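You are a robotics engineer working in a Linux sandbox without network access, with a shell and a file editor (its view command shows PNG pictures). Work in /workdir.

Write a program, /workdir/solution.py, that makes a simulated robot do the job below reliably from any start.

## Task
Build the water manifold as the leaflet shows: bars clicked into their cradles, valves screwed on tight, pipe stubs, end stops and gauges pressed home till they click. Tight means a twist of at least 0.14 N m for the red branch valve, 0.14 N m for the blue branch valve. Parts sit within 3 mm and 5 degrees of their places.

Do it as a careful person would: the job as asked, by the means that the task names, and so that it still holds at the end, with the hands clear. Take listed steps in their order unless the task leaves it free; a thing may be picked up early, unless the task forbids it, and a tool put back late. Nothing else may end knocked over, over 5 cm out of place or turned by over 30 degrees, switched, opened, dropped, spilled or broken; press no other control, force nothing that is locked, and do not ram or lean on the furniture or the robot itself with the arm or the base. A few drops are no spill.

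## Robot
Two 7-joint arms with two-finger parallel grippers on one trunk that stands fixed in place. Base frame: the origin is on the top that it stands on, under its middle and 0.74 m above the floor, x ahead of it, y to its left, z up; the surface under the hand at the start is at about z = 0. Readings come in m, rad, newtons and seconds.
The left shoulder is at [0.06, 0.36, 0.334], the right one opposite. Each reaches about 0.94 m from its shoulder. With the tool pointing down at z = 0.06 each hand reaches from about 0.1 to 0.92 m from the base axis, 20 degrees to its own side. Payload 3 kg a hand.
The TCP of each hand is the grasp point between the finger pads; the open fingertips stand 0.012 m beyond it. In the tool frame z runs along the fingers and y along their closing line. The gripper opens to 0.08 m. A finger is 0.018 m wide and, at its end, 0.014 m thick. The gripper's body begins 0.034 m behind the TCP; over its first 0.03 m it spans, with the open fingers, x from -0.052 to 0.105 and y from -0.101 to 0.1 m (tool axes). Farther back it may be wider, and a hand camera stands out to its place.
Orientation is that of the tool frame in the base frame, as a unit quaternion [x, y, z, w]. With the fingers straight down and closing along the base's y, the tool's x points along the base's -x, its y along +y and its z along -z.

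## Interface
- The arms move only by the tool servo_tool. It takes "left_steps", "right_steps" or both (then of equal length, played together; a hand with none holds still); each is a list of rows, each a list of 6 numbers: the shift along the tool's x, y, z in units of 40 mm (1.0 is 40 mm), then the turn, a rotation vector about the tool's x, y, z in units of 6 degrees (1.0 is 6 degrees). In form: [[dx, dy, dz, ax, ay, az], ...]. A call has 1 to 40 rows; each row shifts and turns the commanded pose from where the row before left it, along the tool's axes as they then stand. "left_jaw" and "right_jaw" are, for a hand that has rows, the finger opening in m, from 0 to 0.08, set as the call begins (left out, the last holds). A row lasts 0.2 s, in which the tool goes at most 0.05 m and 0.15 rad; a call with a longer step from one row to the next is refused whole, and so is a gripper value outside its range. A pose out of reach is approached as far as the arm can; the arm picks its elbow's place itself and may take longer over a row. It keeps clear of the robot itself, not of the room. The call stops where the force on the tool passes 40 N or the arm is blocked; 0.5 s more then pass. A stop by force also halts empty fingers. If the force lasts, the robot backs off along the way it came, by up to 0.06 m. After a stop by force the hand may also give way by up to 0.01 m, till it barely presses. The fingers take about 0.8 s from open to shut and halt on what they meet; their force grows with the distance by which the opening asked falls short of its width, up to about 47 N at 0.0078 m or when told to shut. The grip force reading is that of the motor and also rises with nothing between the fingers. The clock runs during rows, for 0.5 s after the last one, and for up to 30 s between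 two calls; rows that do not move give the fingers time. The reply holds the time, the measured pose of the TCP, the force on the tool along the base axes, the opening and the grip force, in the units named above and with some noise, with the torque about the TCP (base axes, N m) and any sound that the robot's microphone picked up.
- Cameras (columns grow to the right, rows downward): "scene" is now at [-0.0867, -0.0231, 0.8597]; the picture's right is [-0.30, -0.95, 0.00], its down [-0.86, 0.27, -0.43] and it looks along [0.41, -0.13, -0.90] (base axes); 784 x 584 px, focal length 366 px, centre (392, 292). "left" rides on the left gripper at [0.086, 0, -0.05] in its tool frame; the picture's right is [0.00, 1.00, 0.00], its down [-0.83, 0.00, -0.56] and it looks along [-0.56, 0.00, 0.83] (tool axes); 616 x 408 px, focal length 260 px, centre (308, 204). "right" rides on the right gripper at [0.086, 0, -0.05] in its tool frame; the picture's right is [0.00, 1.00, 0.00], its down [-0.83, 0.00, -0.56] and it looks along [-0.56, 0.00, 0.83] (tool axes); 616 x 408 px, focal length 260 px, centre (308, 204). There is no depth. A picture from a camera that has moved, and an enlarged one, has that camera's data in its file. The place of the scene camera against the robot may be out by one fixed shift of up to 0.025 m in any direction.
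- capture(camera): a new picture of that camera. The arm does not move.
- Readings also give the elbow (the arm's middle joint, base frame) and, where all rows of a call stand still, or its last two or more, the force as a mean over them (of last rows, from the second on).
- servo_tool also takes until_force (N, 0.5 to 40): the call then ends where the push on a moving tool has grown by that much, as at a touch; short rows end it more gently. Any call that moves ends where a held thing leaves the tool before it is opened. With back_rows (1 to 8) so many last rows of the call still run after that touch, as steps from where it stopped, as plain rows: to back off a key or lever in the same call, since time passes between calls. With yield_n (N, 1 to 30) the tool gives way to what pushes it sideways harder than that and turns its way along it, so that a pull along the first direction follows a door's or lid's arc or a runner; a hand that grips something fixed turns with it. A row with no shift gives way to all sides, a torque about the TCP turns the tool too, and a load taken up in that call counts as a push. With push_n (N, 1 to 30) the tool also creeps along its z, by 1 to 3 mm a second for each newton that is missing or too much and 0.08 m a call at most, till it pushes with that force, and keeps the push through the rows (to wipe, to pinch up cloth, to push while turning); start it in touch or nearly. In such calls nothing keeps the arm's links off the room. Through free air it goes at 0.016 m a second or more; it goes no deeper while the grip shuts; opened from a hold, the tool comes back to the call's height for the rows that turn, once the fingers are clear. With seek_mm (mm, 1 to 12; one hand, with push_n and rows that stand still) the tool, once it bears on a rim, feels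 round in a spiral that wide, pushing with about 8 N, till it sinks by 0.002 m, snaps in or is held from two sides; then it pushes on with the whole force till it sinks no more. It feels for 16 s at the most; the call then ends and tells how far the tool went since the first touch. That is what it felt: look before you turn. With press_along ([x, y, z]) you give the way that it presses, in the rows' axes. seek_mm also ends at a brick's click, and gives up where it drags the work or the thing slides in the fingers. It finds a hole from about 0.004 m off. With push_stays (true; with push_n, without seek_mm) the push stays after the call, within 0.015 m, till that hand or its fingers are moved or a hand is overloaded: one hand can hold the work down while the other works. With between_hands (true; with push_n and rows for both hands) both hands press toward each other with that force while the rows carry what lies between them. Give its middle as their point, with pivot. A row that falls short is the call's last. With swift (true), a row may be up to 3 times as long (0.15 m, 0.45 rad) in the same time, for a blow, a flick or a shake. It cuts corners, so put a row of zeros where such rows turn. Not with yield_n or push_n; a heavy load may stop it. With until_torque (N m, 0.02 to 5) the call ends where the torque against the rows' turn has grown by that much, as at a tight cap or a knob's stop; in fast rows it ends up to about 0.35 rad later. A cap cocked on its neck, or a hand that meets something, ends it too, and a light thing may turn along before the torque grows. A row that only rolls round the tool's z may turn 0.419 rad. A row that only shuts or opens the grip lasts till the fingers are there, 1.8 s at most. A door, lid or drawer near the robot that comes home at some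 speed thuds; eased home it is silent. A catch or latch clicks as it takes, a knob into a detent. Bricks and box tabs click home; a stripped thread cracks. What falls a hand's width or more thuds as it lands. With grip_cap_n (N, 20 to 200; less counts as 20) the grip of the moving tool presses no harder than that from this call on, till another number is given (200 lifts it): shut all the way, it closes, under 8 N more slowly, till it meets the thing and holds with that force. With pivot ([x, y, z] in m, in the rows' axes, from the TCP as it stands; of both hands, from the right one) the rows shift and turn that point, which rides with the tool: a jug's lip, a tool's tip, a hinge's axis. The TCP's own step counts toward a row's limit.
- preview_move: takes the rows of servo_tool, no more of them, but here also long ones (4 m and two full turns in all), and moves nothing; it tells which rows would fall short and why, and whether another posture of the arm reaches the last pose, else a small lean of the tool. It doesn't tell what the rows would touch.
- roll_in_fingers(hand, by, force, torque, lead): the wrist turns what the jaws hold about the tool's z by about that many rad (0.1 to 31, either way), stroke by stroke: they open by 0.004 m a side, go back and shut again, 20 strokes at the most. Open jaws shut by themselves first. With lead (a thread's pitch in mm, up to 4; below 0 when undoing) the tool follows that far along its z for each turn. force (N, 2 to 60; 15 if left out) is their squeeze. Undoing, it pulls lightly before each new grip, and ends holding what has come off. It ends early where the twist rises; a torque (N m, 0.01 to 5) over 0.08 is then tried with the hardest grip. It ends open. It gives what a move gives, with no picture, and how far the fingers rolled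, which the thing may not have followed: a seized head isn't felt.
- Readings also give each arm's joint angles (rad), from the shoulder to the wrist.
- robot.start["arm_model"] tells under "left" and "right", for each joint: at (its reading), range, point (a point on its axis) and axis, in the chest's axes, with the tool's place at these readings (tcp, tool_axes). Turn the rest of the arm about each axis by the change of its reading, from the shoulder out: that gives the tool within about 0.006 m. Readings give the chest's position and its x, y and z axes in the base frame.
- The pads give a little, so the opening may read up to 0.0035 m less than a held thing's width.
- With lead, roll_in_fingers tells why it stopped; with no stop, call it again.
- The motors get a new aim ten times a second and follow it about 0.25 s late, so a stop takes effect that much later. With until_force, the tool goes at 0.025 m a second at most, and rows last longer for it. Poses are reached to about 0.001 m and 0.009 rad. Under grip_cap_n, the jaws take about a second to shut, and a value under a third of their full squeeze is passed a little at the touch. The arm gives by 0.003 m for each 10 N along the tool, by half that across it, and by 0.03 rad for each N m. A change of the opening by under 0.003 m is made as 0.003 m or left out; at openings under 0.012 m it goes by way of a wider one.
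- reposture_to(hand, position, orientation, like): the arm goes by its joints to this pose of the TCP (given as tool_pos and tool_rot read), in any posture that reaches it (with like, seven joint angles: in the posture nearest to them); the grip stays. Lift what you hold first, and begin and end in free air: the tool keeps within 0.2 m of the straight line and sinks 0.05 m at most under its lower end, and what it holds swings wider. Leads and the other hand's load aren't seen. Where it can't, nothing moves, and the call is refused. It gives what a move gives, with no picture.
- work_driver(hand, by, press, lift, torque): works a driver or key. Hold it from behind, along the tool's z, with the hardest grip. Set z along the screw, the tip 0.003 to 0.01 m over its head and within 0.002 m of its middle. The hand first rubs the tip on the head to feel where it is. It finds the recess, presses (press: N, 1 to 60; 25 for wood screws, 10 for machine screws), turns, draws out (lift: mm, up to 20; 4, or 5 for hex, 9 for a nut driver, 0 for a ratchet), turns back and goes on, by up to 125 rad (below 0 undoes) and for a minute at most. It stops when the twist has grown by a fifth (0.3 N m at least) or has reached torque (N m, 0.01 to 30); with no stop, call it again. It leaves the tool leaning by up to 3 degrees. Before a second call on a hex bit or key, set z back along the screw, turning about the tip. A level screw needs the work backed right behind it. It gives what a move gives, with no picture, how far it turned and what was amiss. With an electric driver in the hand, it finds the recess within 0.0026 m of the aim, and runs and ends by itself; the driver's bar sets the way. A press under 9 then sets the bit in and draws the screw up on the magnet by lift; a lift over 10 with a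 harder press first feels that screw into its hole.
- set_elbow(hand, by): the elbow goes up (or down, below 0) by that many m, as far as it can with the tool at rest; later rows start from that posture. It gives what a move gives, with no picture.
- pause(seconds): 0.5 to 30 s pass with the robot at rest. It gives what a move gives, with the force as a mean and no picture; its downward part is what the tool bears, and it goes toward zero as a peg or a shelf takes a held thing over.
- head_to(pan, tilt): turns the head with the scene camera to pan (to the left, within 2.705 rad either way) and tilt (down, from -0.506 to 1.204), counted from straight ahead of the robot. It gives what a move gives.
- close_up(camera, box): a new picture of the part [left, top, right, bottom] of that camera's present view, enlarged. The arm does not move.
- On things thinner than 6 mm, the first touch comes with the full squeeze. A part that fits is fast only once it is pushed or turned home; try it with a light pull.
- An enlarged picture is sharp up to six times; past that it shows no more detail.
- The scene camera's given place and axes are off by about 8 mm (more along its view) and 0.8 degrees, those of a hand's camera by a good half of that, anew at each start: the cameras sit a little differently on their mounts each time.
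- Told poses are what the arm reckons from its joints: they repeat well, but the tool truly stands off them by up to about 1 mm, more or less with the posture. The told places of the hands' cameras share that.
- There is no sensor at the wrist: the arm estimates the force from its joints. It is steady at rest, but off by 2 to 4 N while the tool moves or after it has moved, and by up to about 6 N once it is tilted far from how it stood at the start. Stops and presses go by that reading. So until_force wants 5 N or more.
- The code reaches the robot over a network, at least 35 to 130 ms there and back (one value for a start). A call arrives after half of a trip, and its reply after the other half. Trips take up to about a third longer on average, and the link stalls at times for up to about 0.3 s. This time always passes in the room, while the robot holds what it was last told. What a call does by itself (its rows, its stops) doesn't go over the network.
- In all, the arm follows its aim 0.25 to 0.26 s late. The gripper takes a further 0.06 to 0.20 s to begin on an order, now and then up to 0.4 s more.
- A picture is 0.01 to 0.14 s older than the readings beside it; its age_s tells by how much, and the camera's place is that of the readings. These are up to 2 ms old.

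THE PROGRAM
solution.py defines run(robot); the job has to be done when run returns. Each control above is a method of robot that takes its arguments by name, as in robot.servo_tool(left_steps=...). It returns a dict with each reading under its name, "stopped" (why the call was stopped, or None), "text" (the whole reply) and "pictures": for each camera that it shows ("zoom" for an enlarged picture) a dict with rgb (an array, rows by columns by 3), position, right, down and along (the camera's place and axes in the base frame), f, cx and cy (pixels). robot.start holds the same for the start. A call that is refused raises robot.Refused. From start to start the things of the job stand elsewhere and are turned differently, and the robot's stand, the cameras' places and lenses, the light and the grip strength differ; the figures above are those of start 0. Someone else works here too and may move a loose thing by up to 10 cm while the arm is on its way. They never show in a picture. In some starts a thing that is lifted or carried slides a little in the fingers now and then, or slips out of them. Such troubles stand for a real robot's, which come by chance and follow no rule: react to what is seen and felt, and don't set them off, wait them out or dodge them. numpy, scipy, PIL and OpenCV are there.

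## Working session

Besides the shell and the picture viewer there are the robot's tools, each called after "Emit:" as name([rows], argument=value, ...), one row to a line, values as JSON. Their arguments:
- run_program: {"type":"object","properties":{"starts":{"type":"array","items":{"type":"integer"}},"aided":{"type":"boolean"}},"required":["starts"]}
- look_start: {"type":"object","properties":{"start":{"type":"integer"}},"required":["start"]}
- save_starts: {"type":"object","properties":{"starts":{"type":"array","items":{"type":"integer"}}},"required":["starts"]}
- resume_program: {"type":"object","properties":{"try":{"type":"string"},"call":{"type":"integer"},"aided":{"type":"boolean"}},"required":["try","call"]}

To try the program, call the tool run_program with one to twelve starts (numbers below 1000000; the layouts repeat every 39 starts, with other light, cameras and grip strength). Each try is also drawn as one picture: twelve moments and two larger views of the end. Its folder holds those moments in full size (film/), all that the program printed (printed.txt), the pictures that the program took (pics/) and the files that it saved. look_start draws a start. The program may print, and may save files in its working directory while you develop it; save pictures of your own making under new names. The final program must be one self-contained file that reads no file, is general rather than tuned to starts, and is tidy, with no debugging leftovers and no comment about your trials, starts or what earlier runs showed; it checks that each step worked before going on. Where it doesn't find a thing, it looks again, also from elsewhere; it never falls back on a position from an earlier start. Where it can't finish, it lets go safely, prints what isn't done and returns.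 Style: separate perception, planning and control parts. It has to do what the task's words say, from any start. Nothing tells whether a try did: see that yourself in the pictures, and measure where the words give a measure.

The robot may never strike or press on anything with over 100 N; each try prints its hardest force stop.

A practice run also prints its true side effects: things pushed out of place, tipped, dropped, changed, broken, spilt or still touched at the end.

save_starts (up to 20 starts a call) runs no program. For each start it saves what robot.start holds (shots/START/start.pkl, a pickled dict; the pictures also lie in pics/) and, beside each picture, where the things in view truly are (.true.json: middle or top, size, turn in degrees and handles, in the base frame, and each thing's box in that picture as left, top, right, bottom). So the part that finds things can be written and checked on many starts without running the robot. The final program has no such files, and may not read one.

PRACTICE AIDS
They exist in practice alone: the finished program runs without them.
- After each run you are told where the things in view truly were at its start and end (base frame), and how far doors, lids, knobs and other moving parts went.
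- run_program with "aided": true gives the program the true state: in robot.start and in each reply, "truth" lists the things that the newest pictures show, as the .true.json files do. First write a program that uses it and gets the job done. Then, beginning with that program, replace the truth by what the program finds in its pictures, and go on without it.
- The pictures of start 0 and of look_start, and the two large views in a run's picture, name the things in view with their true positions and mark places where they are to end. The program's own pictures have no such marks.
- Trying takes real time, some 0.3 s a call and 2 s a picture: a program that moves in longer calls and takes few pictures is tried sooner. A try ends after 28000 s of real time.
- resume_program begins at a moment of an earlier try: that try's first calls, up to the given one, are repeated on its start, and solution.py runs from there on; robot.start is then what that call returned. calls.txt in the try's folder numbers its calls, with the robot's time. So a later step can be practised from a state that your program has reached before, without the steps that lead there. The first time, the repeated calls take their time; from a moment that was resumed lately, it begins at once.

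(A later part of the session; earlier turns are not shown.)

```bash
cd /workdir && cat dev/trace.py
```

```text
# ---------------- development tracing ----------------
import time,pickle,traceback,os
_L=open('log.txt','w');_J={}
def _log(*a):
    t=_J['job'].body.reading['t'] if _J else 0
    print('%6.1f #%d'%(t,_J.get('n',0)),*a,file=_L,flush=True)
def _mm(v): return np.round(np.asarray(v)*1000,1).tolist()
def _dg(v): return np.round(np.asarray(v)/DEG,1).tolist()
def _d(A,B):
    D=inverse(A)@B;return _mm(D[:3,3]),_dg(rotvec(D[:3,:3]))
def _wrap(cls,name,before=None,after=None):
    old=getattr(cls,name)
    def new(self,*a,**k):
        c=before(self,*a,**k) if before else None
        r=old(self,*a,**k)
        if after: after(self,c,r,*a,**k)
        return r
    setattr(cls,name,new)
def _wire(v,things,name):
    im=np.ascontiguousarray(v.rgb[...,::-1])
    for t in things:
        P,n,i=outline(v,t,things,count=500)
        for u in v.project(P).round().astype(int): im[u[1],u[0]]=(0,255,0)
    cv2.imwrite('o%04d_%s.jpg'%(_J['n'],name),im)
class _R:
    def __init__(s,r): s.r=r;s.start=r.start;s.Refused=r.Refused
    def __getattr__(s,n):
        f=getattr(s.r,n)
        def g(**k):
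            _J['n']=_J.get('n',0)+1
            try: r=f(**k)
            except s.r.Refused as e: _J['n']-=1;_log('REFUSED',n,str(e)[:40]);raise
            for p in (r.get('pictures') or {}).values(): p['nums']=[_J.get('p',0)];_J['p']=_J.get('p',0)+1
            if n=='roll_in_fingers' or r.get('heard') or r.get('stopped'):
                h=k.get('hand') or ('left' if 'left_steps' in k else 'right')
                st=str(r.get('stopped'));st=st.replace('the force on the tool changed by as much as was asked','touch').split(';')[0][-70:]
                _log('   ',n[:5],st,'heard',r.get('heard'),'pos',_mm(r.get(h+'_tool_pos',0)),'F',r.get(h+'_force'),'w',r.get(h+'_gripper_width'),*(('rolled',r.get('fingers rolled'),r.get('strokes'),'M',r.get(h+'_moment')) if n[0:2]=='ro' else ()))
            return r
        return g
def _scene(j): return [(t.kind,t.colour,t.pose) for t in j.scene.things]
_wrap(Pilot,'survey',None,lambda s,c,r:(_log('survey',len(s.scene.loose),'missing',dict(s.scene.missing()),'board',_mm(s.scene.board.pose[:3,3]),[_mm(c.on_tool[:3,3]) for c in s.cameras.values()]),pickle.dump(_scene(s),open('scene.pkl','wb'))))
_wrap(Pilot,'look_over',lambda s,p:_log('LOOK_OVER',_mm(p)))
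_wrap(Pilot,'look_everywhere',lambda s,p:_log('LOOK_EVERYWHERE',dict(s.scene.missing())))
_wrap(Planner,'next_move',lambda s,p:time.process_time(),lambda s,c,m,p:(_log('PLAN',p.part,'%.0fs'%(time.process_time()-c),*((m.hand,m.way,m.thing,_mm(m.thing.middle),'w',_mm(m.grasp.width),'lean',_dg([lean_of(m.pick.tool),lean_of(m.drop.tool)]),'to',_mm(m.drop.tool[:3,3]),'cost %.1f'%m.cost) if m else ('NONE',))),pickle.dump(_scene(s),open('scene_last.pkl','wb'))))
_fp=Body.fine_picture
def _fine(s,h): p=_fp(s,h);p['nums']=list(range(p['nums'][0],p['nums'][0]+4));return p
Body.fine_picture=_fine
def _cv(s,c,v,shot): v.spec=(shot.picture.get('nums'),None,s.cast,[carry(shot.tool,f.corners) for f in hand_shape(round(shot.opening/MM)).solids[:4]],shot.balls);v.cam=s
_wrap(Camera,'view',None,_cv)
_D=open('dump.pkl','wb')
def _dump(tag,views,things,extra): pickle.dump((tag,_J['n'],[(v.spec[0],v.pose)+v.spec[2:] for v in views],[(t.kind,t.colour,t.pose) for t in things],extra),_D);_D.flush()
def _str(s,c,r,views,*a):
    new=[t for t in s.loose if t not in c[0]];_log('  STRAYS %.0fs'%(time.process_time()-c[1]),[(str(t),_mm(t.middle),t.pose[2,:3].round(2).tolist()) for t in new],'missing',dict(s.missing()))
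    if views: _wire(views[0],s.things,'stray')
_wrap(Scene,'add_strays',lambda s,v,*a:(_dump('stray',v,s.things,a),(list(s.loose),time.process_time()))[1],_str)
_wrap(Scene,'confirm',None,lambda s,c,r,t,v:r or (_log('  UNCONFIRMED',t,_mm(t.middle)),_wire(v[0],s.things,'unconf')))
def _upd(s,c,r,views,*a):
    new=[t for t in s.loose if t not in c];gone=[t for t in c if t not in s.loose]
    if a and views and (new or gone):
        _log('  update new',[(str(t),_mm(t.middle),round(t.axis[2],1)) for t in new],'gone',[(str(t),_mm(t.middle)) for t in gone]);_wire(views[0],s.things,'upd')
_wrap(Scene,'update',lambda s,v,*a:(_dump('update',v,s.things,a[:2]),list(s.loose))[1],_upd)
_wrap(Fitter,'approach',None,lambda s,c,r,m:_log('  approach',None if r is None else _d(m.grasp.tool,r)))
_wrap(Fitter,'take',None,lambda s,c,r,m,t:_log('  took w',s.body.width(m.hand),s.body.reading[m.hand+'_gripper_force']))
_fih=fit_in_hand
def fit_in_hand(thing,tool,w,views,others):
    p=thing.pose;_dump('hold',views,others,(thing.kind,thing.colour,p,tool,w));r=_fih(thing,tool,w,views,others);D=inverse(tool)@thing.pose@inverse(p)@tool
    _log('  hold %.2f'%r,_mm(D[:3,3]),_dg(rotvec(D[:3,:3])));_J['views']=views;_wire(views[-1],[thing]+others,'hold');return r
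def _aim(s,c,r,p):
    _J['home']=r;part=r@s.hold;_log('  aim part-nominal',_mm(part[:3,3]-p.part.pose[:3,3]),'tool',_mm(r[:3,3]))
_wrap(Fitter,'aim',None,_aim)
_wrap(Fitter,"seek",None,lambda s,c,r,h,home:_log('  SEEK left',_mm(r),_mm(s.body.tool(h)[:3,3]-home[:3,3])))
_wrap(Fitter,'press',None,lambda s,c,r,h,z,*m:_log('  press',r,'F',(s.body.force(h)-z).round(0).tolist(),'zero',z.round(0).tolist()))
def _rel(s,lift):
    if s.move.way=='mount' and 'home' in _J: _log('  release at home+',_mm(s.body.tool(s.move.hand)[:3,3]-_J['home'][:3,3]),_d(_J['home'],s.body.tool(s.move.hand))[1])
_wrap(Fitter,'release',_rel)
_wrap(Fitter,'press_home',lambda s,p,c:_log('PRESS_HOME',p,s.body.clicks,c))
_wrap(Job,'undo',lambda s,p:_log('UNDO',p.part,_mm(p.part.middle)))
_wrap(Screwer,'study',None,lambda s,c,r:_log('  valve 0.00',*_d(s.valve.pose,r.pose)))
_wrap(Screwer,'restart_thread',lambda s,v:_log('  RESTART'))
_wrap(Screwer,'drive',None,lambda s,c,r,v,t:_log('  drove',t,s.place.tight,round(s.place.turns,2)))
_wrap(Screwer,'screw',lambda s:_log('SCREW',s.valve,_mm(s.valve.pose[:3,3])),lambda s,c,r:_log('  screwed',s.place.tight,round(s.place.turns,2)))
_wrap(Planner,'pressing_station',None,lambda s,c,r,p:_log('  pressing',r and (r.hand,_mm(carry(inverse(p.pose),r.tool[:3,3])),_dg(lean_of(r.tool)),round(r.cost,1))))
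def _guard(s,p):
    if time.process_time()-_J['c0']>1200 or time.time()-_J['t0']>8000: raise RuntimeError('dev guard')
_wrap(Job,'fetch',_guard)
_wrap(Planner,'next_move',_guard)
_wrap(Planner,'turning_station',None,lambda s,c,r,*a:_log('  turning',r and (r[0].hand,_dg(r[1:]),round(r[0].cost,1))))
_wrap(Fitter,'ease_in',lambda s,h,z,f,d:(s.body.tool(h)[2,3]-f,s.body.tool(h)[:3,3]),lambda s,c,r,h,z,f,d:c[0]>SUNK['bar'] and _log('  EASED from',_mm(c[0]),'way',d.round(1).tolist(),'moved',_mm(s.body.tool(h)[:3,3]-c[1])))
_wrap(Fitter,'put_on',None,lambda s,c,r,p:_log('  on:' if s.body.tool(s.move.hand)[2,3]-r[1]<SUNK[p.part.kind] else '  NOT SEATED','above',_mm(s.body.tool(s.move.hand)[2,3]-r[1]),'F',(s.body.force(s.move.hand)-r[0]).round(1).tolist()))
_wrap(Body,'reaches',None,lambda s,c,r,h,g:r or _log('  NO REACH',h,_mm(g[:3,3]),s.posture(h).tolist()))
def _sw(s,c,r,h,q,*a):
    if np.abs(s.posture(h)-q).max()>.3: _log('  POSTURE OFF',h,q.round(2).tolist(),s.posture(h).round(2).tolist())
_wrap(Body,'swing',None,_sw)
_C=open('calls.pkl','wb')
def _call(s,c,r,name,**k):
    pickle.dump((_J['n'],name,k,{a:b for a,b in r.items() if a not in('pictures','text')}),_C);_C.flush()
_wrap(Body,'call',None,_call)
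_wrap(Job,'recover',lambda s,h,e:_log('SETBACK',h,e,'w',s.body.width(h)))
def run(robot):
    t0=_J['t0']=time.time();_J['c0']=time.process_time();job=_J['job']=Job(_R(robot))
    try: job.work()
    except Exception as e: _log('CRASH',traceback.format_exc());print('CRASH',repr(e))
    job.finish();_log('END',[str(p.part) for p in job.places if not p.done],'real',round(time.time()-t0),'cpu',round(time.process_time()))
```

```bash
cd /workdir && cat src/48_plan.py
```

```text
# ======================================================================================
# Planning: the leaflet's steps, and the moves that take a part to its place
# ======================================================================================

# How far each part's lower end lies under the rim of what it goes on, when it is home.
DEPTHS = {"bar": 15.5 * MM, "valve": STUD_TOP - BAR_TOP, "short stub": 20 * MM, "long stub": 20 * MM,
          "end stop": 19.5 * MM, "gauge": 19.5 * MM}
PICK_LIFT = 0.07
# Where a bar may be pressed, the best first: on a stud or between two.
BAR_SPOTS = [(x * MM, y * MM, BAR_TOP if x % 80 else STUD_TOP) for x, y in
             ((0, 0), (40, 8), (40, -8), (-40, 8), (-40, -8), (80, 0), (-80, 0))]


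@dataclass(eq=False)
class Place:
    """Where a part belongs, on which other place, and how far that step has got."""
    part: Thing
    base: "Place" = None
    clicks: int = 0  # the count of clicks at which the part is home
    turns: float = 0.0  # how far it has been screwed
    tight: bool = False
    done: bool = False

    @property
    def bar(self):
        return self.base.bar if self.base else self.part

    @property
    def goals(self):
        """The poses that are as good as the part's own."""
        turns = {"bar": (0, np.pi), "valve": (0,)}.get(self.part.kind, ALL_ROUND)
        return self.part.pose @ spin(EZ, np.array(turns))


def leaflet_steps(board):
    """The places in the leaflet's order; the long stubs go at opposite ends of the two rows."""
    places = []

    def add(kind, colour, pose, base):
        places.append(Place(Thing(kind, colour, pose), base))
        return places[-1]
    for colour, x in reversed(ROWS.items()):
        bar = add("bar", colour, board.pose @ shift(x, 0, CRADLE_FLOOR) @ spin(EZ, np.pi / 2), None)
        for k in (-1, 0, 1):
            valve = add("valve", colour, bar.part.pose @ shift(k * STUD_PITCH, 0, BAR_TOP) @ spin(EZ, np.pi / 2), bar)
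            kind = "long stub" if k == (1 if colour == RED else -1) else "short stub"
            stub = add(kind, colour, valve.part.pose @ shift(z=VALVE_TOP - DEPTHS[kind]), valve)
            cap = ("gauge", WHITE) if kind == "long stub" else ("end stop", BRASS)
            add(*cap, stub.part.pose @ shift(z=LENGTHS[kind] - DEPTHS[cap[0]]), stub)
    return sorted(places, key=lambda p: list(DEPTHS).index(p.part.kind))


@dataclass
class Move:
    """One hand takes a thing and leaves it in a new pose; `way` is "mount", "carry" or "slide"."""
    thing: Thing
    grasp: Grasp
    pick: Station
    drop: Station
    way: str

    def __post_init__(self):
        self.hand = self.pick.hand
        self.target = self.drop.tool @ self.grasp.hold
        self.cost = self.grasp.cost + self.pick.cost + self.drop.cost


def unreadiness(pose):
    """How many quarter turns it takes to stand a thing up."""
    return int(pose[2, 2] < 0.8) + int(pose[2, 2] < -0.8)


def difference(thing, a, b):
    """How unlike two poses of a thing are; 1 stands for about 8 cm or 80 degrees."""
    angle = np.arccos(np.clip(a[:3, 2] @ b[:3, 2], -1, 1)) if thing.kind in ROUND else gap(a, b)[1]
    return 12 * np.linalg.norm(carry(a, thing.shape.middle) - carry(b, thing.shape.middle)) + 0.7 * angle


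def varied(moves, count=3):
    """The best few of some moves that differ in where or how they leave a thing, and don't leave it as it is."""
    found = []
    for move in sorted(moves, key=lambda m: m.cost):
        if len(found) < count and difference(move.thing, move.target, move.thing.pose) > 0.5 and all(
                difference(move.thing, move.target, m.target) > 1 for m in found):
            found.append(move)
    return found


def rested(thing, grasp, righted):
    """The tool pose that sets a thing down on the origin, turned toward upright or as it was; None if none does."""
    thing = Thing(thing.kind, thing.colour, grasp.tool @ grasp.hold)
    if not righted:
        turn = turn_onto(thing.pose[:3, :3] @ at_rest(thing.kind, thing.pose, 0)[2, :3], EZ)
    elif thing.axis[2] < -0.8:
        turn = spin(grasp.tool[:3, 1], np.copysign(80 * DEG, -grasp.tool[2, 0]))
    else:
        turn = turn_onto(thing.axis, EZ)
    closing = (turn @ grasp.tool)[:3, 1]
    if abs(closing[2]) > 0.1:
        if righted:
            return None
        turn = turn_onto(closing, closing * (1 - EZ)) @ turn  # the thing rolls into its rest by itself
    turn = spin(EZ, -heading((turn @ grasp.tool)[:3, 1])) @ turn
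    tool, bottom = turn @ grasp.tool, carry(turn, thing.points)[:, 2].min()
    fall = max(bottom + TIP_GAP - carry(tool, Load(grasp.opening).shape.corners)[:, 2].min(), 0)
    stands = thing.kind != "end stop" and not unreadiness(turn @ thing.pose)
    if fall > (1 if stands else 6) * MM or lean_of(tool) > 70 * DEG:
        return None
    return shift(*-carry(turn, thing.middle)[:2], fall - bottom) @ tool


class Workspace:
    """What one hand can do with one thing among the others."""

    def __init__(self, planner, hand, thing, others, cramped=False):
        self.planner, self.hand, self.thing, self.others, self.cramped = planner, hand, thing, others, cramped
        self.room = planner.room(hand, others)

    def picks(self):
        """The grasps that the hand can get to, with their stations, the best first."""
        room, found = self.planner.room(self.hand, self.others + [self.thing]), []
        ways = sorted(grasps(self.thing, self.cramped), key=lambda g: g.width)
        for opening, group in itertools.groupby(ways, lambda g: g.opening):
            group = list(group)
            found += zip(group, self.planner.stations(room, [g.tool for g in group], opening, PICK_LIFT))
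        return sorted((p for p in found if p[1]), key=lambda p: p[0].cost + p[1].cost)

    def moves(self, options, lift, way):
        """Moves for a list of options, each a grasp, its station, the tool pose to end in, and a cost."""
        found = []
        for opening in {option[0].opening for option in options}:
            group = [option for option in options if option[0].opening == opening]
            drops = self.planner.stations(self.room, [option[2] for option in group], opening, lift)
            for (grasp, pick, _, cost), drop in zip(group, drops):
                if drop:
                    drop.cost += cost
                    found.append(Move(self.thing, grasp, pick, drop, way))
        return found

    def mountings(self, place, most_lean):
        picks = [(grasp, pick) for grasp, pick in self.picks if grasp.lifts]
        if self.thing.kind in ROUND:  # of the grasps that hold it alike, the best will do
            holds = [tuple(grasp.hold[:3, 2:].round(3).ravel()) for grasp, _ in picks]
            picks = [picks[k] for k, hold in enumerate(holds) if holds.index(hold) == k]
        options = [(grasp, pick, tool, 5 * lean_of(tool)) for grasp, pick in picks for tool in place.goals @ inverse(grasp.hold)
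                   if lean_of(tool) < most_lean and abs(tool[2, 1]) < 0.1]
        batches = (self.moves(options[k:k + 72], DEPTHS[self.thing.kind] + 0.03, "mount") for k in range(0, 288, 72))
        return sorted(next(filter(None, batches), []), key=lambda m: m.cost)[:2]

    def spots(self, fitters, count=8):
        """Open places in easy reach of this arm and of one that goes on from there, with their costs."""
        def stretch(arm):
            return ((np.linalg.norm(grid - arm.foot[:2], axis=1) - 0.45) / 0.2) ** 2
        scene = self.planner.scene
        grid = np.stack(np.meshgrid(*(np.arange(a, b, 0.02) for a, b in zip(*scene.bench))), -1).reshape(-1, 2)
        grid = grid[within(grid, scene.bench, 0.09) & (grid[:, 0] > 0.17)]
        free = KDTree(self.room.points[:, :2]).query(grid)[0]
        cost = 4 * np.exp(-(free - 0.04) / 0.04) + np.linalg.norm(grid - self.thing.middle[:2], axis=1)
        cost += stretch(self.room.arm) + np.min([stretch(arm) for arm in fitters or [self.room.arm]], axis=0)
        cost[free < 0.04] = np.inf
        found = []
        while len(found) < count and np.isfinite(cost.min()):
            found.append((np.r_[grid[cost.argmin()], 0], cost.min()))
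            cost[np.linalg.norm(grid - found[-1][0][:2], axis=1) < 0.09] = np.inf
        if self.thing.kind == "bar" and fitters:
            found += [(carry(scene.board.pose, (0, y, BOARD_TOP)), 2.0) for y in (0, 0.04, -0.04)]
        return found

    def set_downs(self, righted, fitters):
        rests = [(grasp, pick, rested(self.thing, grasp, righted)) for grasp, pick in self.picks if grasp.lifts]
        rests = [(*r, 15 * max(lean_of(r[2]) - 56 * DEG, 0)) for r in rests if r[2] is not None]
        options, spots = [], self.spots(fitters) if rests else []
        for grasp, pick, rest, steep in sorted(rests, key=lambda r: r[0].cost + r[1].cost + r[3])[:4]:
            points = Load(grasp.opening, self.thing, grasp.hold).points
            for (spot, cost), yaw in itertools.product(spots, ALL_ROUND[::2]):
                tool = shift(*spot) @ spin(EZ, yaw) @ rest
                placed = carry(tool, points)
                free = self.room.nearest(placed[placed[:, 2] > spot[2] * 2.2], 0.06).min()
                if free > 0.012 and within(placed, self.room.bench, 0.04).all():
                    options.append((grasp, pick, tool, steep + cost + 2 * np.exp(-(free - 0.012) / 0.015)))
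        return varied(self.moves(options, 0.05, "carry"))

    def slides(self):
        """Moves that pull the thing along the bench into the open."""
        options, arm = [], self.room.arm
        for grasp, pick in self.picks[:2]:
            load = Load(grasp.width, self.thing, grasp.hold)
            steps = np.array([(d * flat(a), turn) for d in (0.05, 0.1, 0.16) for a in ALL_ROUND[::2]
                              for turn in (0, 0.5, -0.5)], dtype=object)
            offsets, turns = np.stack(steps[:, 0]), steps[:, 1].astype(float)
            q, ok = np.tile(pick.low, (len(steps), 1)), np.ones(len(steps), bool)
            least = min(self.room.nearest(self.thing.points).min() - 1 * MM, 6 * MM)
            for share in np.linspace(0, 1, 13)[1:]:
                tools = frame(p=share * offsets) @ spin(EZ, share * turns, grasp.tool[:3, 3]) @ grasp.tool
                q, reached = arm.follow(q, tools)
                points = carry(tools, load.points)
                free = self.room.nearest(points).min(1)
                ok &= reached & (arm.margin(q) > 0.02) & (self.room.link_clearance(q, load) > 0) & (free > least)
                ok &= (self.room.hand_clearance(tools, load)[0] > 2 * MM) & within(points, self.room.bench, 0.02).all(1)
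            options += [(grasp, pick, tool, 4 * np.exp(-room / 0.015)) for tool, room in zip(tools[ok], free[ok])]
        return varied(self.moves(options, 0.05, "slide"), 4)

    def passable(self, move):
        """Whether the thing can be taken from the one station to the other."""
        load = Load(move.grasp.width, move.thing, move.grasp.hold)
        return move.way == "slide" or Router(self.room, load, move.pick.posture, move.drop.posture).route() is not None


class Planner:
    """Chooses the next move from what is known of the room."""

    def __init__(self, arms, scene, posture_of):
        self.arms, self.scene, self.posture_of = arms, scene, posture_of
        self.shunned = []  # stations that did not work out

    def room(self, hand, things):
        return Room(self.arms[hand], things, self.arms[other(hand)].balls(PARKS), self.scene.bench)

    def stations(self, room, tools, opening, lift):
        """Stations for some tool poses; those near ones that did not work out cost more, and in the end drop out."""
        def marked(station):
            gaps = [gap(station.tool, bad.tool) for bad in self.shunned if bad.hand == station.hand]
            failures = sum(distance < 0.03 and angle < 0.5 for distance, angle in gaps)
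            return replace(station, cost=station.cost + 3 * failures) if failures < 4 else None
        found = stations(room, np.array(tools).reshape(-1, 4, 4), Load(opening), lift, self.posture_of(room.arm.hand))
        return [station and marked(station) for station in found]

    def over(self, point, others, opening, tilt=np.eye(4), lift=0.05):
        """For each hand, its stations all round a point: straight down at it, or tilted from there."""
        tools = frame(pointing_down(ALL_ROUND), point) @ tilt
        return {hand: list(filter(None, self.stations(self.room(hand, others), tools, opening, lift))) for hand in HANDS}

    def pressing_station(self, part):
        """A station where the tips of the shut fingers bear on a mounted part; None if there is none."""
        spots, best = BAR_SPOTS if part.kind == "bar" else [part.shape.corners[:, 2].max() * EZ], None
        for spot, lean in itertools.product(spots, np.array([0, 20, 40, 50]) * DEG):
            extra = 50 * abs(spot[0]) + 3 * lean
            if best is None or extra < best.cost:
                on_tips = spin(EY, lean) @ shift(9 * MM * (lean > 0), 0, -12 * MM)
                found = self.over(carry(part.pose, spot), without(self.scene.things, part), 0.0, on_tips)
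                best = cheapest([best] + [replace(s, cost=s.cost + extra) for s in itertools.chain(*found.values())])
        return best

    def free_roll(self, station, opening):
        """How far a hand can roll back and on at a station, by its last joint alone."""
        room, load = self.room(station.hand, self.scene.things), Load(opening)
        arm, rolls = room.arm, np.arange(-60, 61) * 5 * DEG
        q = station.low + np.outer(rolls, np.eye(7)[6] * (arm.axes[6] @ arm.tool[:3, 2]))
        clear = (q[:, 6] > arm.low[6] + 0.15) & (q[:, 6] < arm.high[6] - 0.15)
        clear[clear] = room.link_clearance(q[clear], load) > 0
        clear[clear] = np.isfinite(crowding(room, station.tool @ spin(EZ, rolls[clear]), load, station.lift))
        back, on = (np.argmin(np.r_[side, False]) for side in (clear[59::-1], clear[61:]))
        return rolls[60 - back], rolls[60 + on]

    def turning_station(self, point, opening):
        """A station over a point where a hand has room to roll, with that room; None if there is none."""
        for lift in (0.05, 0.025):
            found = self.over(point, self.scene.things, opening, lift=lift).values()
            options = [(s, *self.free_roll(s, opening)) for own in found for s in sorted(own, key=lambda s: s.cost)[:9:2]]
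            options = [(station, back, on) for station, back, on in options if on - back > 79 * DEG]
            if options:
                return min(options, key=lambda o: o[0].cost + 10 / (o[2] - o[1]))
        return None

    def fitters(self, place, others):
        """The arms that can work at a place."""
        point = carry(place.part.pose, TOP_GRIPS[place.part.kind][0] * EZ)
        found = [self.over(point, others, 0.04, spin(EY, lean * DEG)) for lean in (0, 30)]
        return [self.arms[hand] for hand in HANDS if max(len(f[hand]) for f in found) > 3]

    def plan(self, thing, place, others, spare, patience=None, cramped=False):
        """The first move of a thing's way to its place, with up to `spare` moves that only shift it.

        Without a place, the thing is just put out of the way.
        """
        spaces = {hand: Workspace(self, hand, thing, others, cramped) for hand in HANDS}
        patience = patience or itertools.repeat(True, 24)

        def leads_on(move, left):
            rest = at_rest(thing.kind, move.target, max(carry(move.target, thing.shape.corners)[:, 2].min(), 0))
            return next(patience, False) and self.plan(Thing(thing.kind, thing.colour, rest), place, others, left, patience)

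        def first(moves_of, left=None):
            for move in sorted((m for space in spaces.values() for m in moves_of(space)), key=lambda m: m.cost):
                if spaces[move.hand].passable(move) and (left is None or not place or leads_on(move, left)):
                    return move
            return None
        heavy = thing.kind in ("bar", "valve")
        move = place and first(lambda space: space.mountings(place, (31 if heavy else 63) * DEG))
        if move or (standing(thing) and not spare):
            return move
        fitters = self.fitters(place, others) if place else []
        if not standing(thing) and thing.kind not in LENGTHS:
            move = first(lambda space: space.set_downs(True, fitters), spare)
        if not move and place and thing.kind == "bar":
            move = first(lambda space: space.mountings(place, 63 * DEG))
        if not move and spare:
            move = first(lambda space: space.set_downs(False, fitters), spare - 1) or first(Workspace.slides, spare - 1)
        return move

    def parts_for(self, place):
        """The loose parts that fit a place: first any that lie on the board, then the handiest."""
        def order(part):
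            return not self.scene.on_board(part), unreadiness(part.pose), np.linalg.norm(part.middle - place.part.middle)
        return sorted((t for t in self.scene.loose if (t.kind, t.colour) == (place.part.kind, place.part.colour)), key=order)

    def next_move(self, place):
        """A move for the handiest part of the right kind, else one that clears a neighbour away."""
        parts = self.parts_for(place)
        neighbours = [t for t in self.scene.loose if t.kind != "rack" and not t.racked and t not in parts and any(
            np.linalg.norm(t.middle - part.middle) < 0.06 + part.shape.radius + t.shape.radius for part in parts)]
        strays = list(filter(self.scene.on_board, parts))
        tries = [(t, place, spare) for group in (strays, parts[len(strays):]) for spare in (0, 1, 2) for t in group]
        return self.first_of(tries + [(t, None, 1) for t in parts + neighbours])

    def first_of(self, tries):
        """The first move that any of some tries (thing, place, spare moves) leads to; cramped grasps come last."""
        moves = (self.plan(thing, place, without(self.scene.things, thing), spare, cramped=cramped)
                 for cramped in (False, True) for thing, place, spare in tries)
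        return next(filter(None, moves), None)

    def hemmed_in(self, places):
        """The loose parts by the board that the manifold will keep the hands from, once it has grown."""
        board, order = self.scene.board, list(DEPTHS)
        for thing in [t for t in self.scene.loose if t.kind in ("valve", "end stop", "gauge")]:
            if board.shape.distance(carry(inverse(board.pose), thing.points)).min() < 0.09:
                built = self.scene.fixed + [p.part for p in places if order.index(p.part.kind) <= order.index(thing.kind)]
                if not any(g.cost + s.cost < 8 for hand in HANDS for g, s in Workspace(self, hand, thing, built).picks):
                    yield thing
```

```bash
cd /workdir && cat src/60_body.py src/62_pilot.py
```

```text
# ======================================================================================
# Control: the robot's calls
# ======================================================================================

GIVE = np.array([0.12, 0.12, 0.3]) * MM  # how far the arm yields for each newton
PLAY = 0.9 * MM  # the arm follows its aim no closer than this


class Setback(Exception):
    """A step did not work out, and the job may go on another way."""


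class OutOfReach(Setback):
    """The arm can't do what was planned; nothing has been touched."""


class Body:
    """Moves the arms and keeps their newest readings."""
    ROW_UNITS = np.repeat([40 * MM, 6 * DEG], 3)

    def __init__(self, robot):
        self.robot, self.reading, self.reply = robot, dict(robot.start), {}
        self.snaps = self.pops = 0  # how many things have been heard to click home, and to pop out
        self.arms = {hand: Arm(robot.start, hand) for hand in HANDS}
        self.aims = {hand: self.tool(hand) for hand in HANDS}  # the commanded poses, from which servo rows count

    def call(self, name, **arguments):
        self.reply = getattr(self.robot, name)(**arguments)
        self.reading.update(self.reply)
        heard = str(self.reply.get("heard", ""))
        self.snaps, self.pops = self.snaps + heard.count("snap"), self.pops + heard.count("pop")
        return self.reply

    @property
    def clicks(self):
        return self.snaps - self.pops

    def tool(self, hand):
        return frame(Rotation.from_quat(self.reading[hand + "_tool_rot"]).as_matrix(), self.reading[hand + "_tool_pos"])

    def posture(self, hand):
        return np.array(self.reading[hand + "_joint angles"])

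    def width(self, hand):
        return self.reading[hand + "_gripper_width"]

    def force(self, hand):
        return np.array(self.reply.get(hand + "_mean force", self.reading[hand + "_force"]))

    def moment(self, hand):
        return np.array(self.reading[hand + "_moment"])

    def balls(self, hand):
        return self.arms[hand].balls(self.posture(hand))

    def rest(self, seconds=0.5):
        self.call("pause", seconds=seconds)

    def note_aim(self, hand, aim):
        """Notes the commanded pose; an arm that was stopped or fell short aims where it is."""
        distance, angle = gap(aim, self.tool(hand))
        self.aims[hand] = self.tool(hand) if self.reply["stopped"] or distance > 20 * MM or angle > 0.1 else aim

    def rows(self, hand, poses, step, turn):
        """Servo rows through a list of poses."""
        rows, here = [], self.aims[hand]
        for goal in poses:
            distance, angle = gap(here, goal)
            for pose in between(here, goal, int(max(distance / step, angle / turn)) + 1):
                move = inverse(here) @ pose
                rows.append(np.r_[move[:3, 3], rotvec(move[:3, :3])] / self.ROW_UNITS)
                here = pose
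        return np.array(rows).tolist()

    def reaches(self, hand, goal):
        """Whether the robot itself deems a straight way to a pose possible."""
        rows = self.rows(hand, [goal], 0.02, 0.3)
        return f"{hand} hand would fall short" not in self.robot.preview_move(**{hand + "_steps": rows})

    def servo(self, hand, rows, jaw=None, **options):
        if jaw is not None:
            options[hand + "_jaw"] = float(jaw)
        self.call("servo_tool", **{hand + "_steps": rows}, **options)
        if "push_n" in options:
            self.note_aim(hand, raised(self.tool(hand), -GIVE[2] * options["push_n"]))
        else:
            self.note_aim(hand, functools.reduce(np.matmul, map(twist, rows * self.ROW_UNITS), self.aims[hand]))
        return self.reply["stopped"]

    def glide(self, hand, *poses, step=0.02, turn=0.1, still=0, **options):
        """Moves the tool on straight lines; tells why it was stopped, if it was."""
        rows = self.rows(hand, poses, step, turn) + [[0.0] * 6] * still
        for first in range(0, len(rows), 40):
            stopped = self.servo(hand, rows[first:first + 40], **options)
            if stopped:
                return stopped
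        return None

    def stay(self, hand, rows=1, **options):
        return self.servo(hand, [[0.0] * 6] * rows, **options)

    def nudge(self, hand, offset):
        """Shifts the commanded pose by an offset in the base frame, and waits for the force to settle."""
        return self.glide(hand, shift(*offset) @ self.aims[hand], step=3 * MM, still=3)

    def settle(self, hand, goal):
        """Brings the free tool to a pose, and takes out what it stands off by more than the arm's play."""
        self.glide(hand, goal, step=5 * MM, still=2)
        off = self.tool(hand)[:3, 3] - goal[:3, 3]
        if np.abs(off).max() > PLAY:
            self.nudge(hand, -off * (np.abs(off) > PLAY))

    def roll(self, hand, angle, offset=None):
        """Rolls the tool about its z: swiftly, or slowly with a small shift (base frame) on the way."""
        n = int(abs(angle) / (0.4 if offset is None else 0.12)) + 1
        along = np.zeros(3) if offset is None else offset @ self.tool(hand)[:3, :3]
        return self.servo(hand, [[*along / (n * 40 * MM), 0.0, 0.0, angle / (n * 6 * DEG)]] * n)

    def set_jaws(self, hand, opening):
        """Sets the empty fingers; they can't make a small change, and go by way of a narrower opening."""
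        if 1.5 * MM < abs(self.width(hand) - opening) < 4 * MM and opening > 0.02:
            self.stay(hand, jaw=opening - 8 * MM)
        if abs(self.width(hand) - opening) > 3 * MM:
            self.stay(hand, jaw=opening)

    def swing(self, hand, posture, tool=None, splits=2):
        """Goes by the joints to a posture; where the robot finds no way, by halves, and at last on a straight line."""
        arm = self.arms[hand]
        goal = arm.tool_pose(posture) if tool is None else tool
        try:
            reply = self.call("reposture_to", hand=hand, position=goal[:3, 3].tolist(), like=posture.tolist(),
                              orientation=Rotation.from_matrix(goal[:3, :3]).as_quat().tolist())
        except self.robot.Refused as refusal:
            if splits:
                self.swing(hand, (self.posture(hand) + posture) / 2, None, splits - 1)
                self.swing(hand, posture, tool, splits - 1)
            elif self.glide(hand, goal, still=1) or gap(self.tool(hand), goal)[0] > 5 * MM:
                raise OutOfReach(f"the {hand} arm can't get there") from refusal
        else:
            self.note_aim(hand, goal)
            if reply["stopped"]:
                raise Setback(f"the {hand} arm was stopped: {reply['stopped']}")

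    def travel(self, hand, route, tool=None):
        """Follows a route of postures in legs that are nearly straight for the tool."""
        arm, legs = self.arms[hand], []
        for a, b in zip(route, route[1:]):
            for n in range(1, 9):
                ends = a + np.linspace(0, 1, 2 * n + 1)[:, None] * (b - a)
                places = arm.tool_pose(ends)[:, :3, 3]
                bulge = np.linalg.norm(places[1::2] - (places[:-1:2] + places[2::2]) / 2, axis=1)
                if bulge.max() < 0.04 and np.abs(b - a)[:6].max() / n < 1.3:
                    break
            legs += list(ends[2::2])
        for k, posture in enumerate(legs):
            self.swing(hand, posture, tool if k == len(legs) - 1 else None)

    def picture(self, hand, box=None):
        if box is None:
            return self.robot.capture(camera=hand)["pictures"][hand]
        return self.robot.close_up(camera=hand, box=[float(v) for v in box])["pictures"]["zoom"]

    def fine_picture(self, hand):
        """The whole view at twice its size, put together from four enlarged quarters."""
        h, w = np.array(self.robot.start["pictures"][hand]["rgb"].shape[:2]) / 2
        quarters = [[self.picture(hand, (x, y, x + w, y + h)) for x in (0, w)] for y in (0, h)]
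        return {**quarters[0][0], "rgb": np.vstack([np.hstack([q["rgb"] for q in row]) for row in quarters])}


# ======================================================================================
# Control: getting about and looking round
# ======================================================================================

class Pilot:
    """Takes the hands to places along free ways, one at a time, and looks from there."""

    def __init__(self, body):
        self.body = body
        self.scene = Scene([arm.foot for arm in body.arms.values()])
        self.cameras = {h: Camera(body.reading["pictures"][h], body.tool(h)) for h in HANDS}

    def room(self, hand, other_postures=None):
        arms = self.body.arms
        postures = self.body.posture(other(hand))[None] if other_postures is None else other_postures
        return Room(arms[hand], self.scene.things + self.scene.unseen, arms[other(hand)].balls(postures), self.scene.bench)

    def move(self, hand, posture, tool=None, load=None):
        load = load or Load(self.body.width(hand))
        route = Router(self.room(hand), load, self.body.posture(hand), posture).route()
        if route is None:
            raise OutOfReach(f"the {hand} arm has no free way")
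        self.body.travel(hand, route, tool)

    def park(self, hand, posture=PARKS[0]):
        if np.abs(self.body.posture(hand) - posture).max() > 0.2:
            self.move(hand, posture)

    def make_room(self, station, load):
        """Parks the other arm in the nearest posture that leaves room at a station."""
        def room_left(park):
            free = self.room(station.hand, park[None]).link_clearance(np.array([station.low, station.posture]), load)
            return min(free.min(), 10 * MM)
        idle = other(station.hand)
        self.park(idle, max(sorted(PARKS, key=lambda park: np.abs(park - self.body.posture(idle)).max()), key=room_left))

    def go(self, station, load):
        self.make_room(station, load)
        self.move(station.hand, station.posture, station.hover, load)
        if station.lift and not self.body.reaches(station.hand, station.tool):
            raise OutOfReach(f"the {station.hand} hand can't get down there")

    def go_empty(self, station, opening):
        """Takes an empty hand to a station. Its fingers open only there, where they are known to have room."""
        body, hand = self.body, station.hand
        body.set_jaws(hand, min(opening, body.width(hand)))
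        self.go(station, Load(body.width(hand)))
        body.set_jaws(hand, opening)

    def shot(self, hand, picture):
        own = self.body.balls(hand)[:len(ARM_BALLS)]
        return Shot(picture, self.body.tool(hand), self.body.width(hand), np.r_[own, self.body.balls(other(hand))])

    def reach(self, hand, tools):
        """Takes a hand to the handiest of some tool poses and opens it wide, if it can get to one."""
        station = cheapest(stations(self.room(hand, PARKS), tools, Load(WIDE_OPEN), 0.0, self.body.posture(hand)))
        if station is None:
            return False
        try:
            self.go_empty(station, WIDE_OPEN)
        except Setback:
            return False
        self.body.rest()
        return True

    def shoot_over(self, hand, places, height=0.45):
        """Pictures straight down from above those of the places that the hand gets to."""
        return [self.shot(hand, self.body.fine_picture(hand)) for x, y in places
                if self.reach(hand, self.cameras[hand].overhead((x, y, height), ALL_ROUND))]

    def seek_board(self):
        """Looks down on the middle of the bench till the board is seen."""
        for hand, x, y in (("left", 0.33, 0.0), ("left", 0.3, 0.2), ("right", 0.3, -0.2), ("right", 0.4, 0.0)):
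            camera = self.cameras[hand]
            for shot in self.shoot_over(hand, [(x, y)], 0.5):
                camera.cast = colour_cast([camera.view(shot)], (0.3, 0.0))
                board = find_board(camera.view(shot), self.scene.fixed)
                if board:
                    return board
        raise Setback("the board is nowhere to be seen")

    def sweep(self, hand, offset=(0, 0)):
        """Pictures of one hand's half of the bench."""
        side, y = self.body.arms[hand].side, self.scene.board.middle[1]
        places = [(0.2, y + side * 0.12), (0.42, y + side * 0.12), (0.52, y + side * 0.42), (0.27, y + side * 0.45)]
        return self.shoot_over(hand, np.add(places + [(0.08, side * 0.62)] * int(side * y > -0.15), offset))

    def circle(self, hand):
        """Pictures of the board from all sides."""
        above = self.scene.board.middle + 0.15 * EZ
        return [self.shot(hand, self.body.picture(hand)) for yaw in ALL_ROUND[3::6]
                if self.reach(hand, frame(pointing_down(yaw + np.array([0, -20, 20]) * DEG), above))]

    def survey(self):
        """Finds the board, learns how the cameras sit, and finds all that is on the bench."""
        scene, wide, board_poses = self.scene, [], []
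        scene.set_board(self.seek_board())
        for hand, camera in self.cameras.items():
            far, near = self.sweep(hand), self.circle(hand)
            wide += camera.calibrate(far, near, scene.board) if far else []
            board_poses.append(scene.board.pose)
        scene.board.pose = between(*board_poses, 2)[0]
        leaflet = find_leaflet(wide, scene.board)
        scene.fixed += [leaflet] if leaflet else []
        scene.update(wide)
        scene.unseen = [] if leaflet else scene.unseen[1:]

    def look(self, hand, close=False):
        """What a hand's camera shows now; `close` adds an enlarged view of what is before the fingers."""
        self.body.rest()
        pictures = [self.body.picture(hand)]
        if close:
            h, w = pictures[0]["rgb"].shape[:2]
            pictures.append(self.body.picture(hand, (0.25 * w, 0.35 * h, 0.75 * w, 0.85 * h)))
        return [self.cameras[hand].view(self.shot(hand, picture)) for picture in pictures]

    def views_over(self, place):
        """Views down on a place from one side after the other, by whichever hand gets there."""
        hands = sorted(HANDS, key=lambda h: abs(np.linalg.norm(self.body.arms[h].foot - place) - 0.4))
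        offsets = ((0, 0), (0.04, 0.11), (0.04, -0.11), (0.13, 0), (-0.1, 0), (0.2, 0))
        for hand, offset in itertools.product(hands, offsets):
            yield from map(self.cameras[hand].view, self.shoot_over(hand, [place[:2] + offset], 0.38))

    def look_over(self, place):
        """Looks down on the things round a place from three sides."""
        views = list(itertools.islice(self.views_over(place), 3))
        self.scene.update(views, place, 0.22)
        self.scene.add_strays(views, place, 0.25)

    def look_everywhere(self, offset):
        """Looks the whole bench over for what is missing."""
        views = [camera.view(shot) for hand, camera in self.cameras.items() for shot in self.sweep(hand, offset)]
        self.scene.update(views)
        self.scene.add_strays(views)
```

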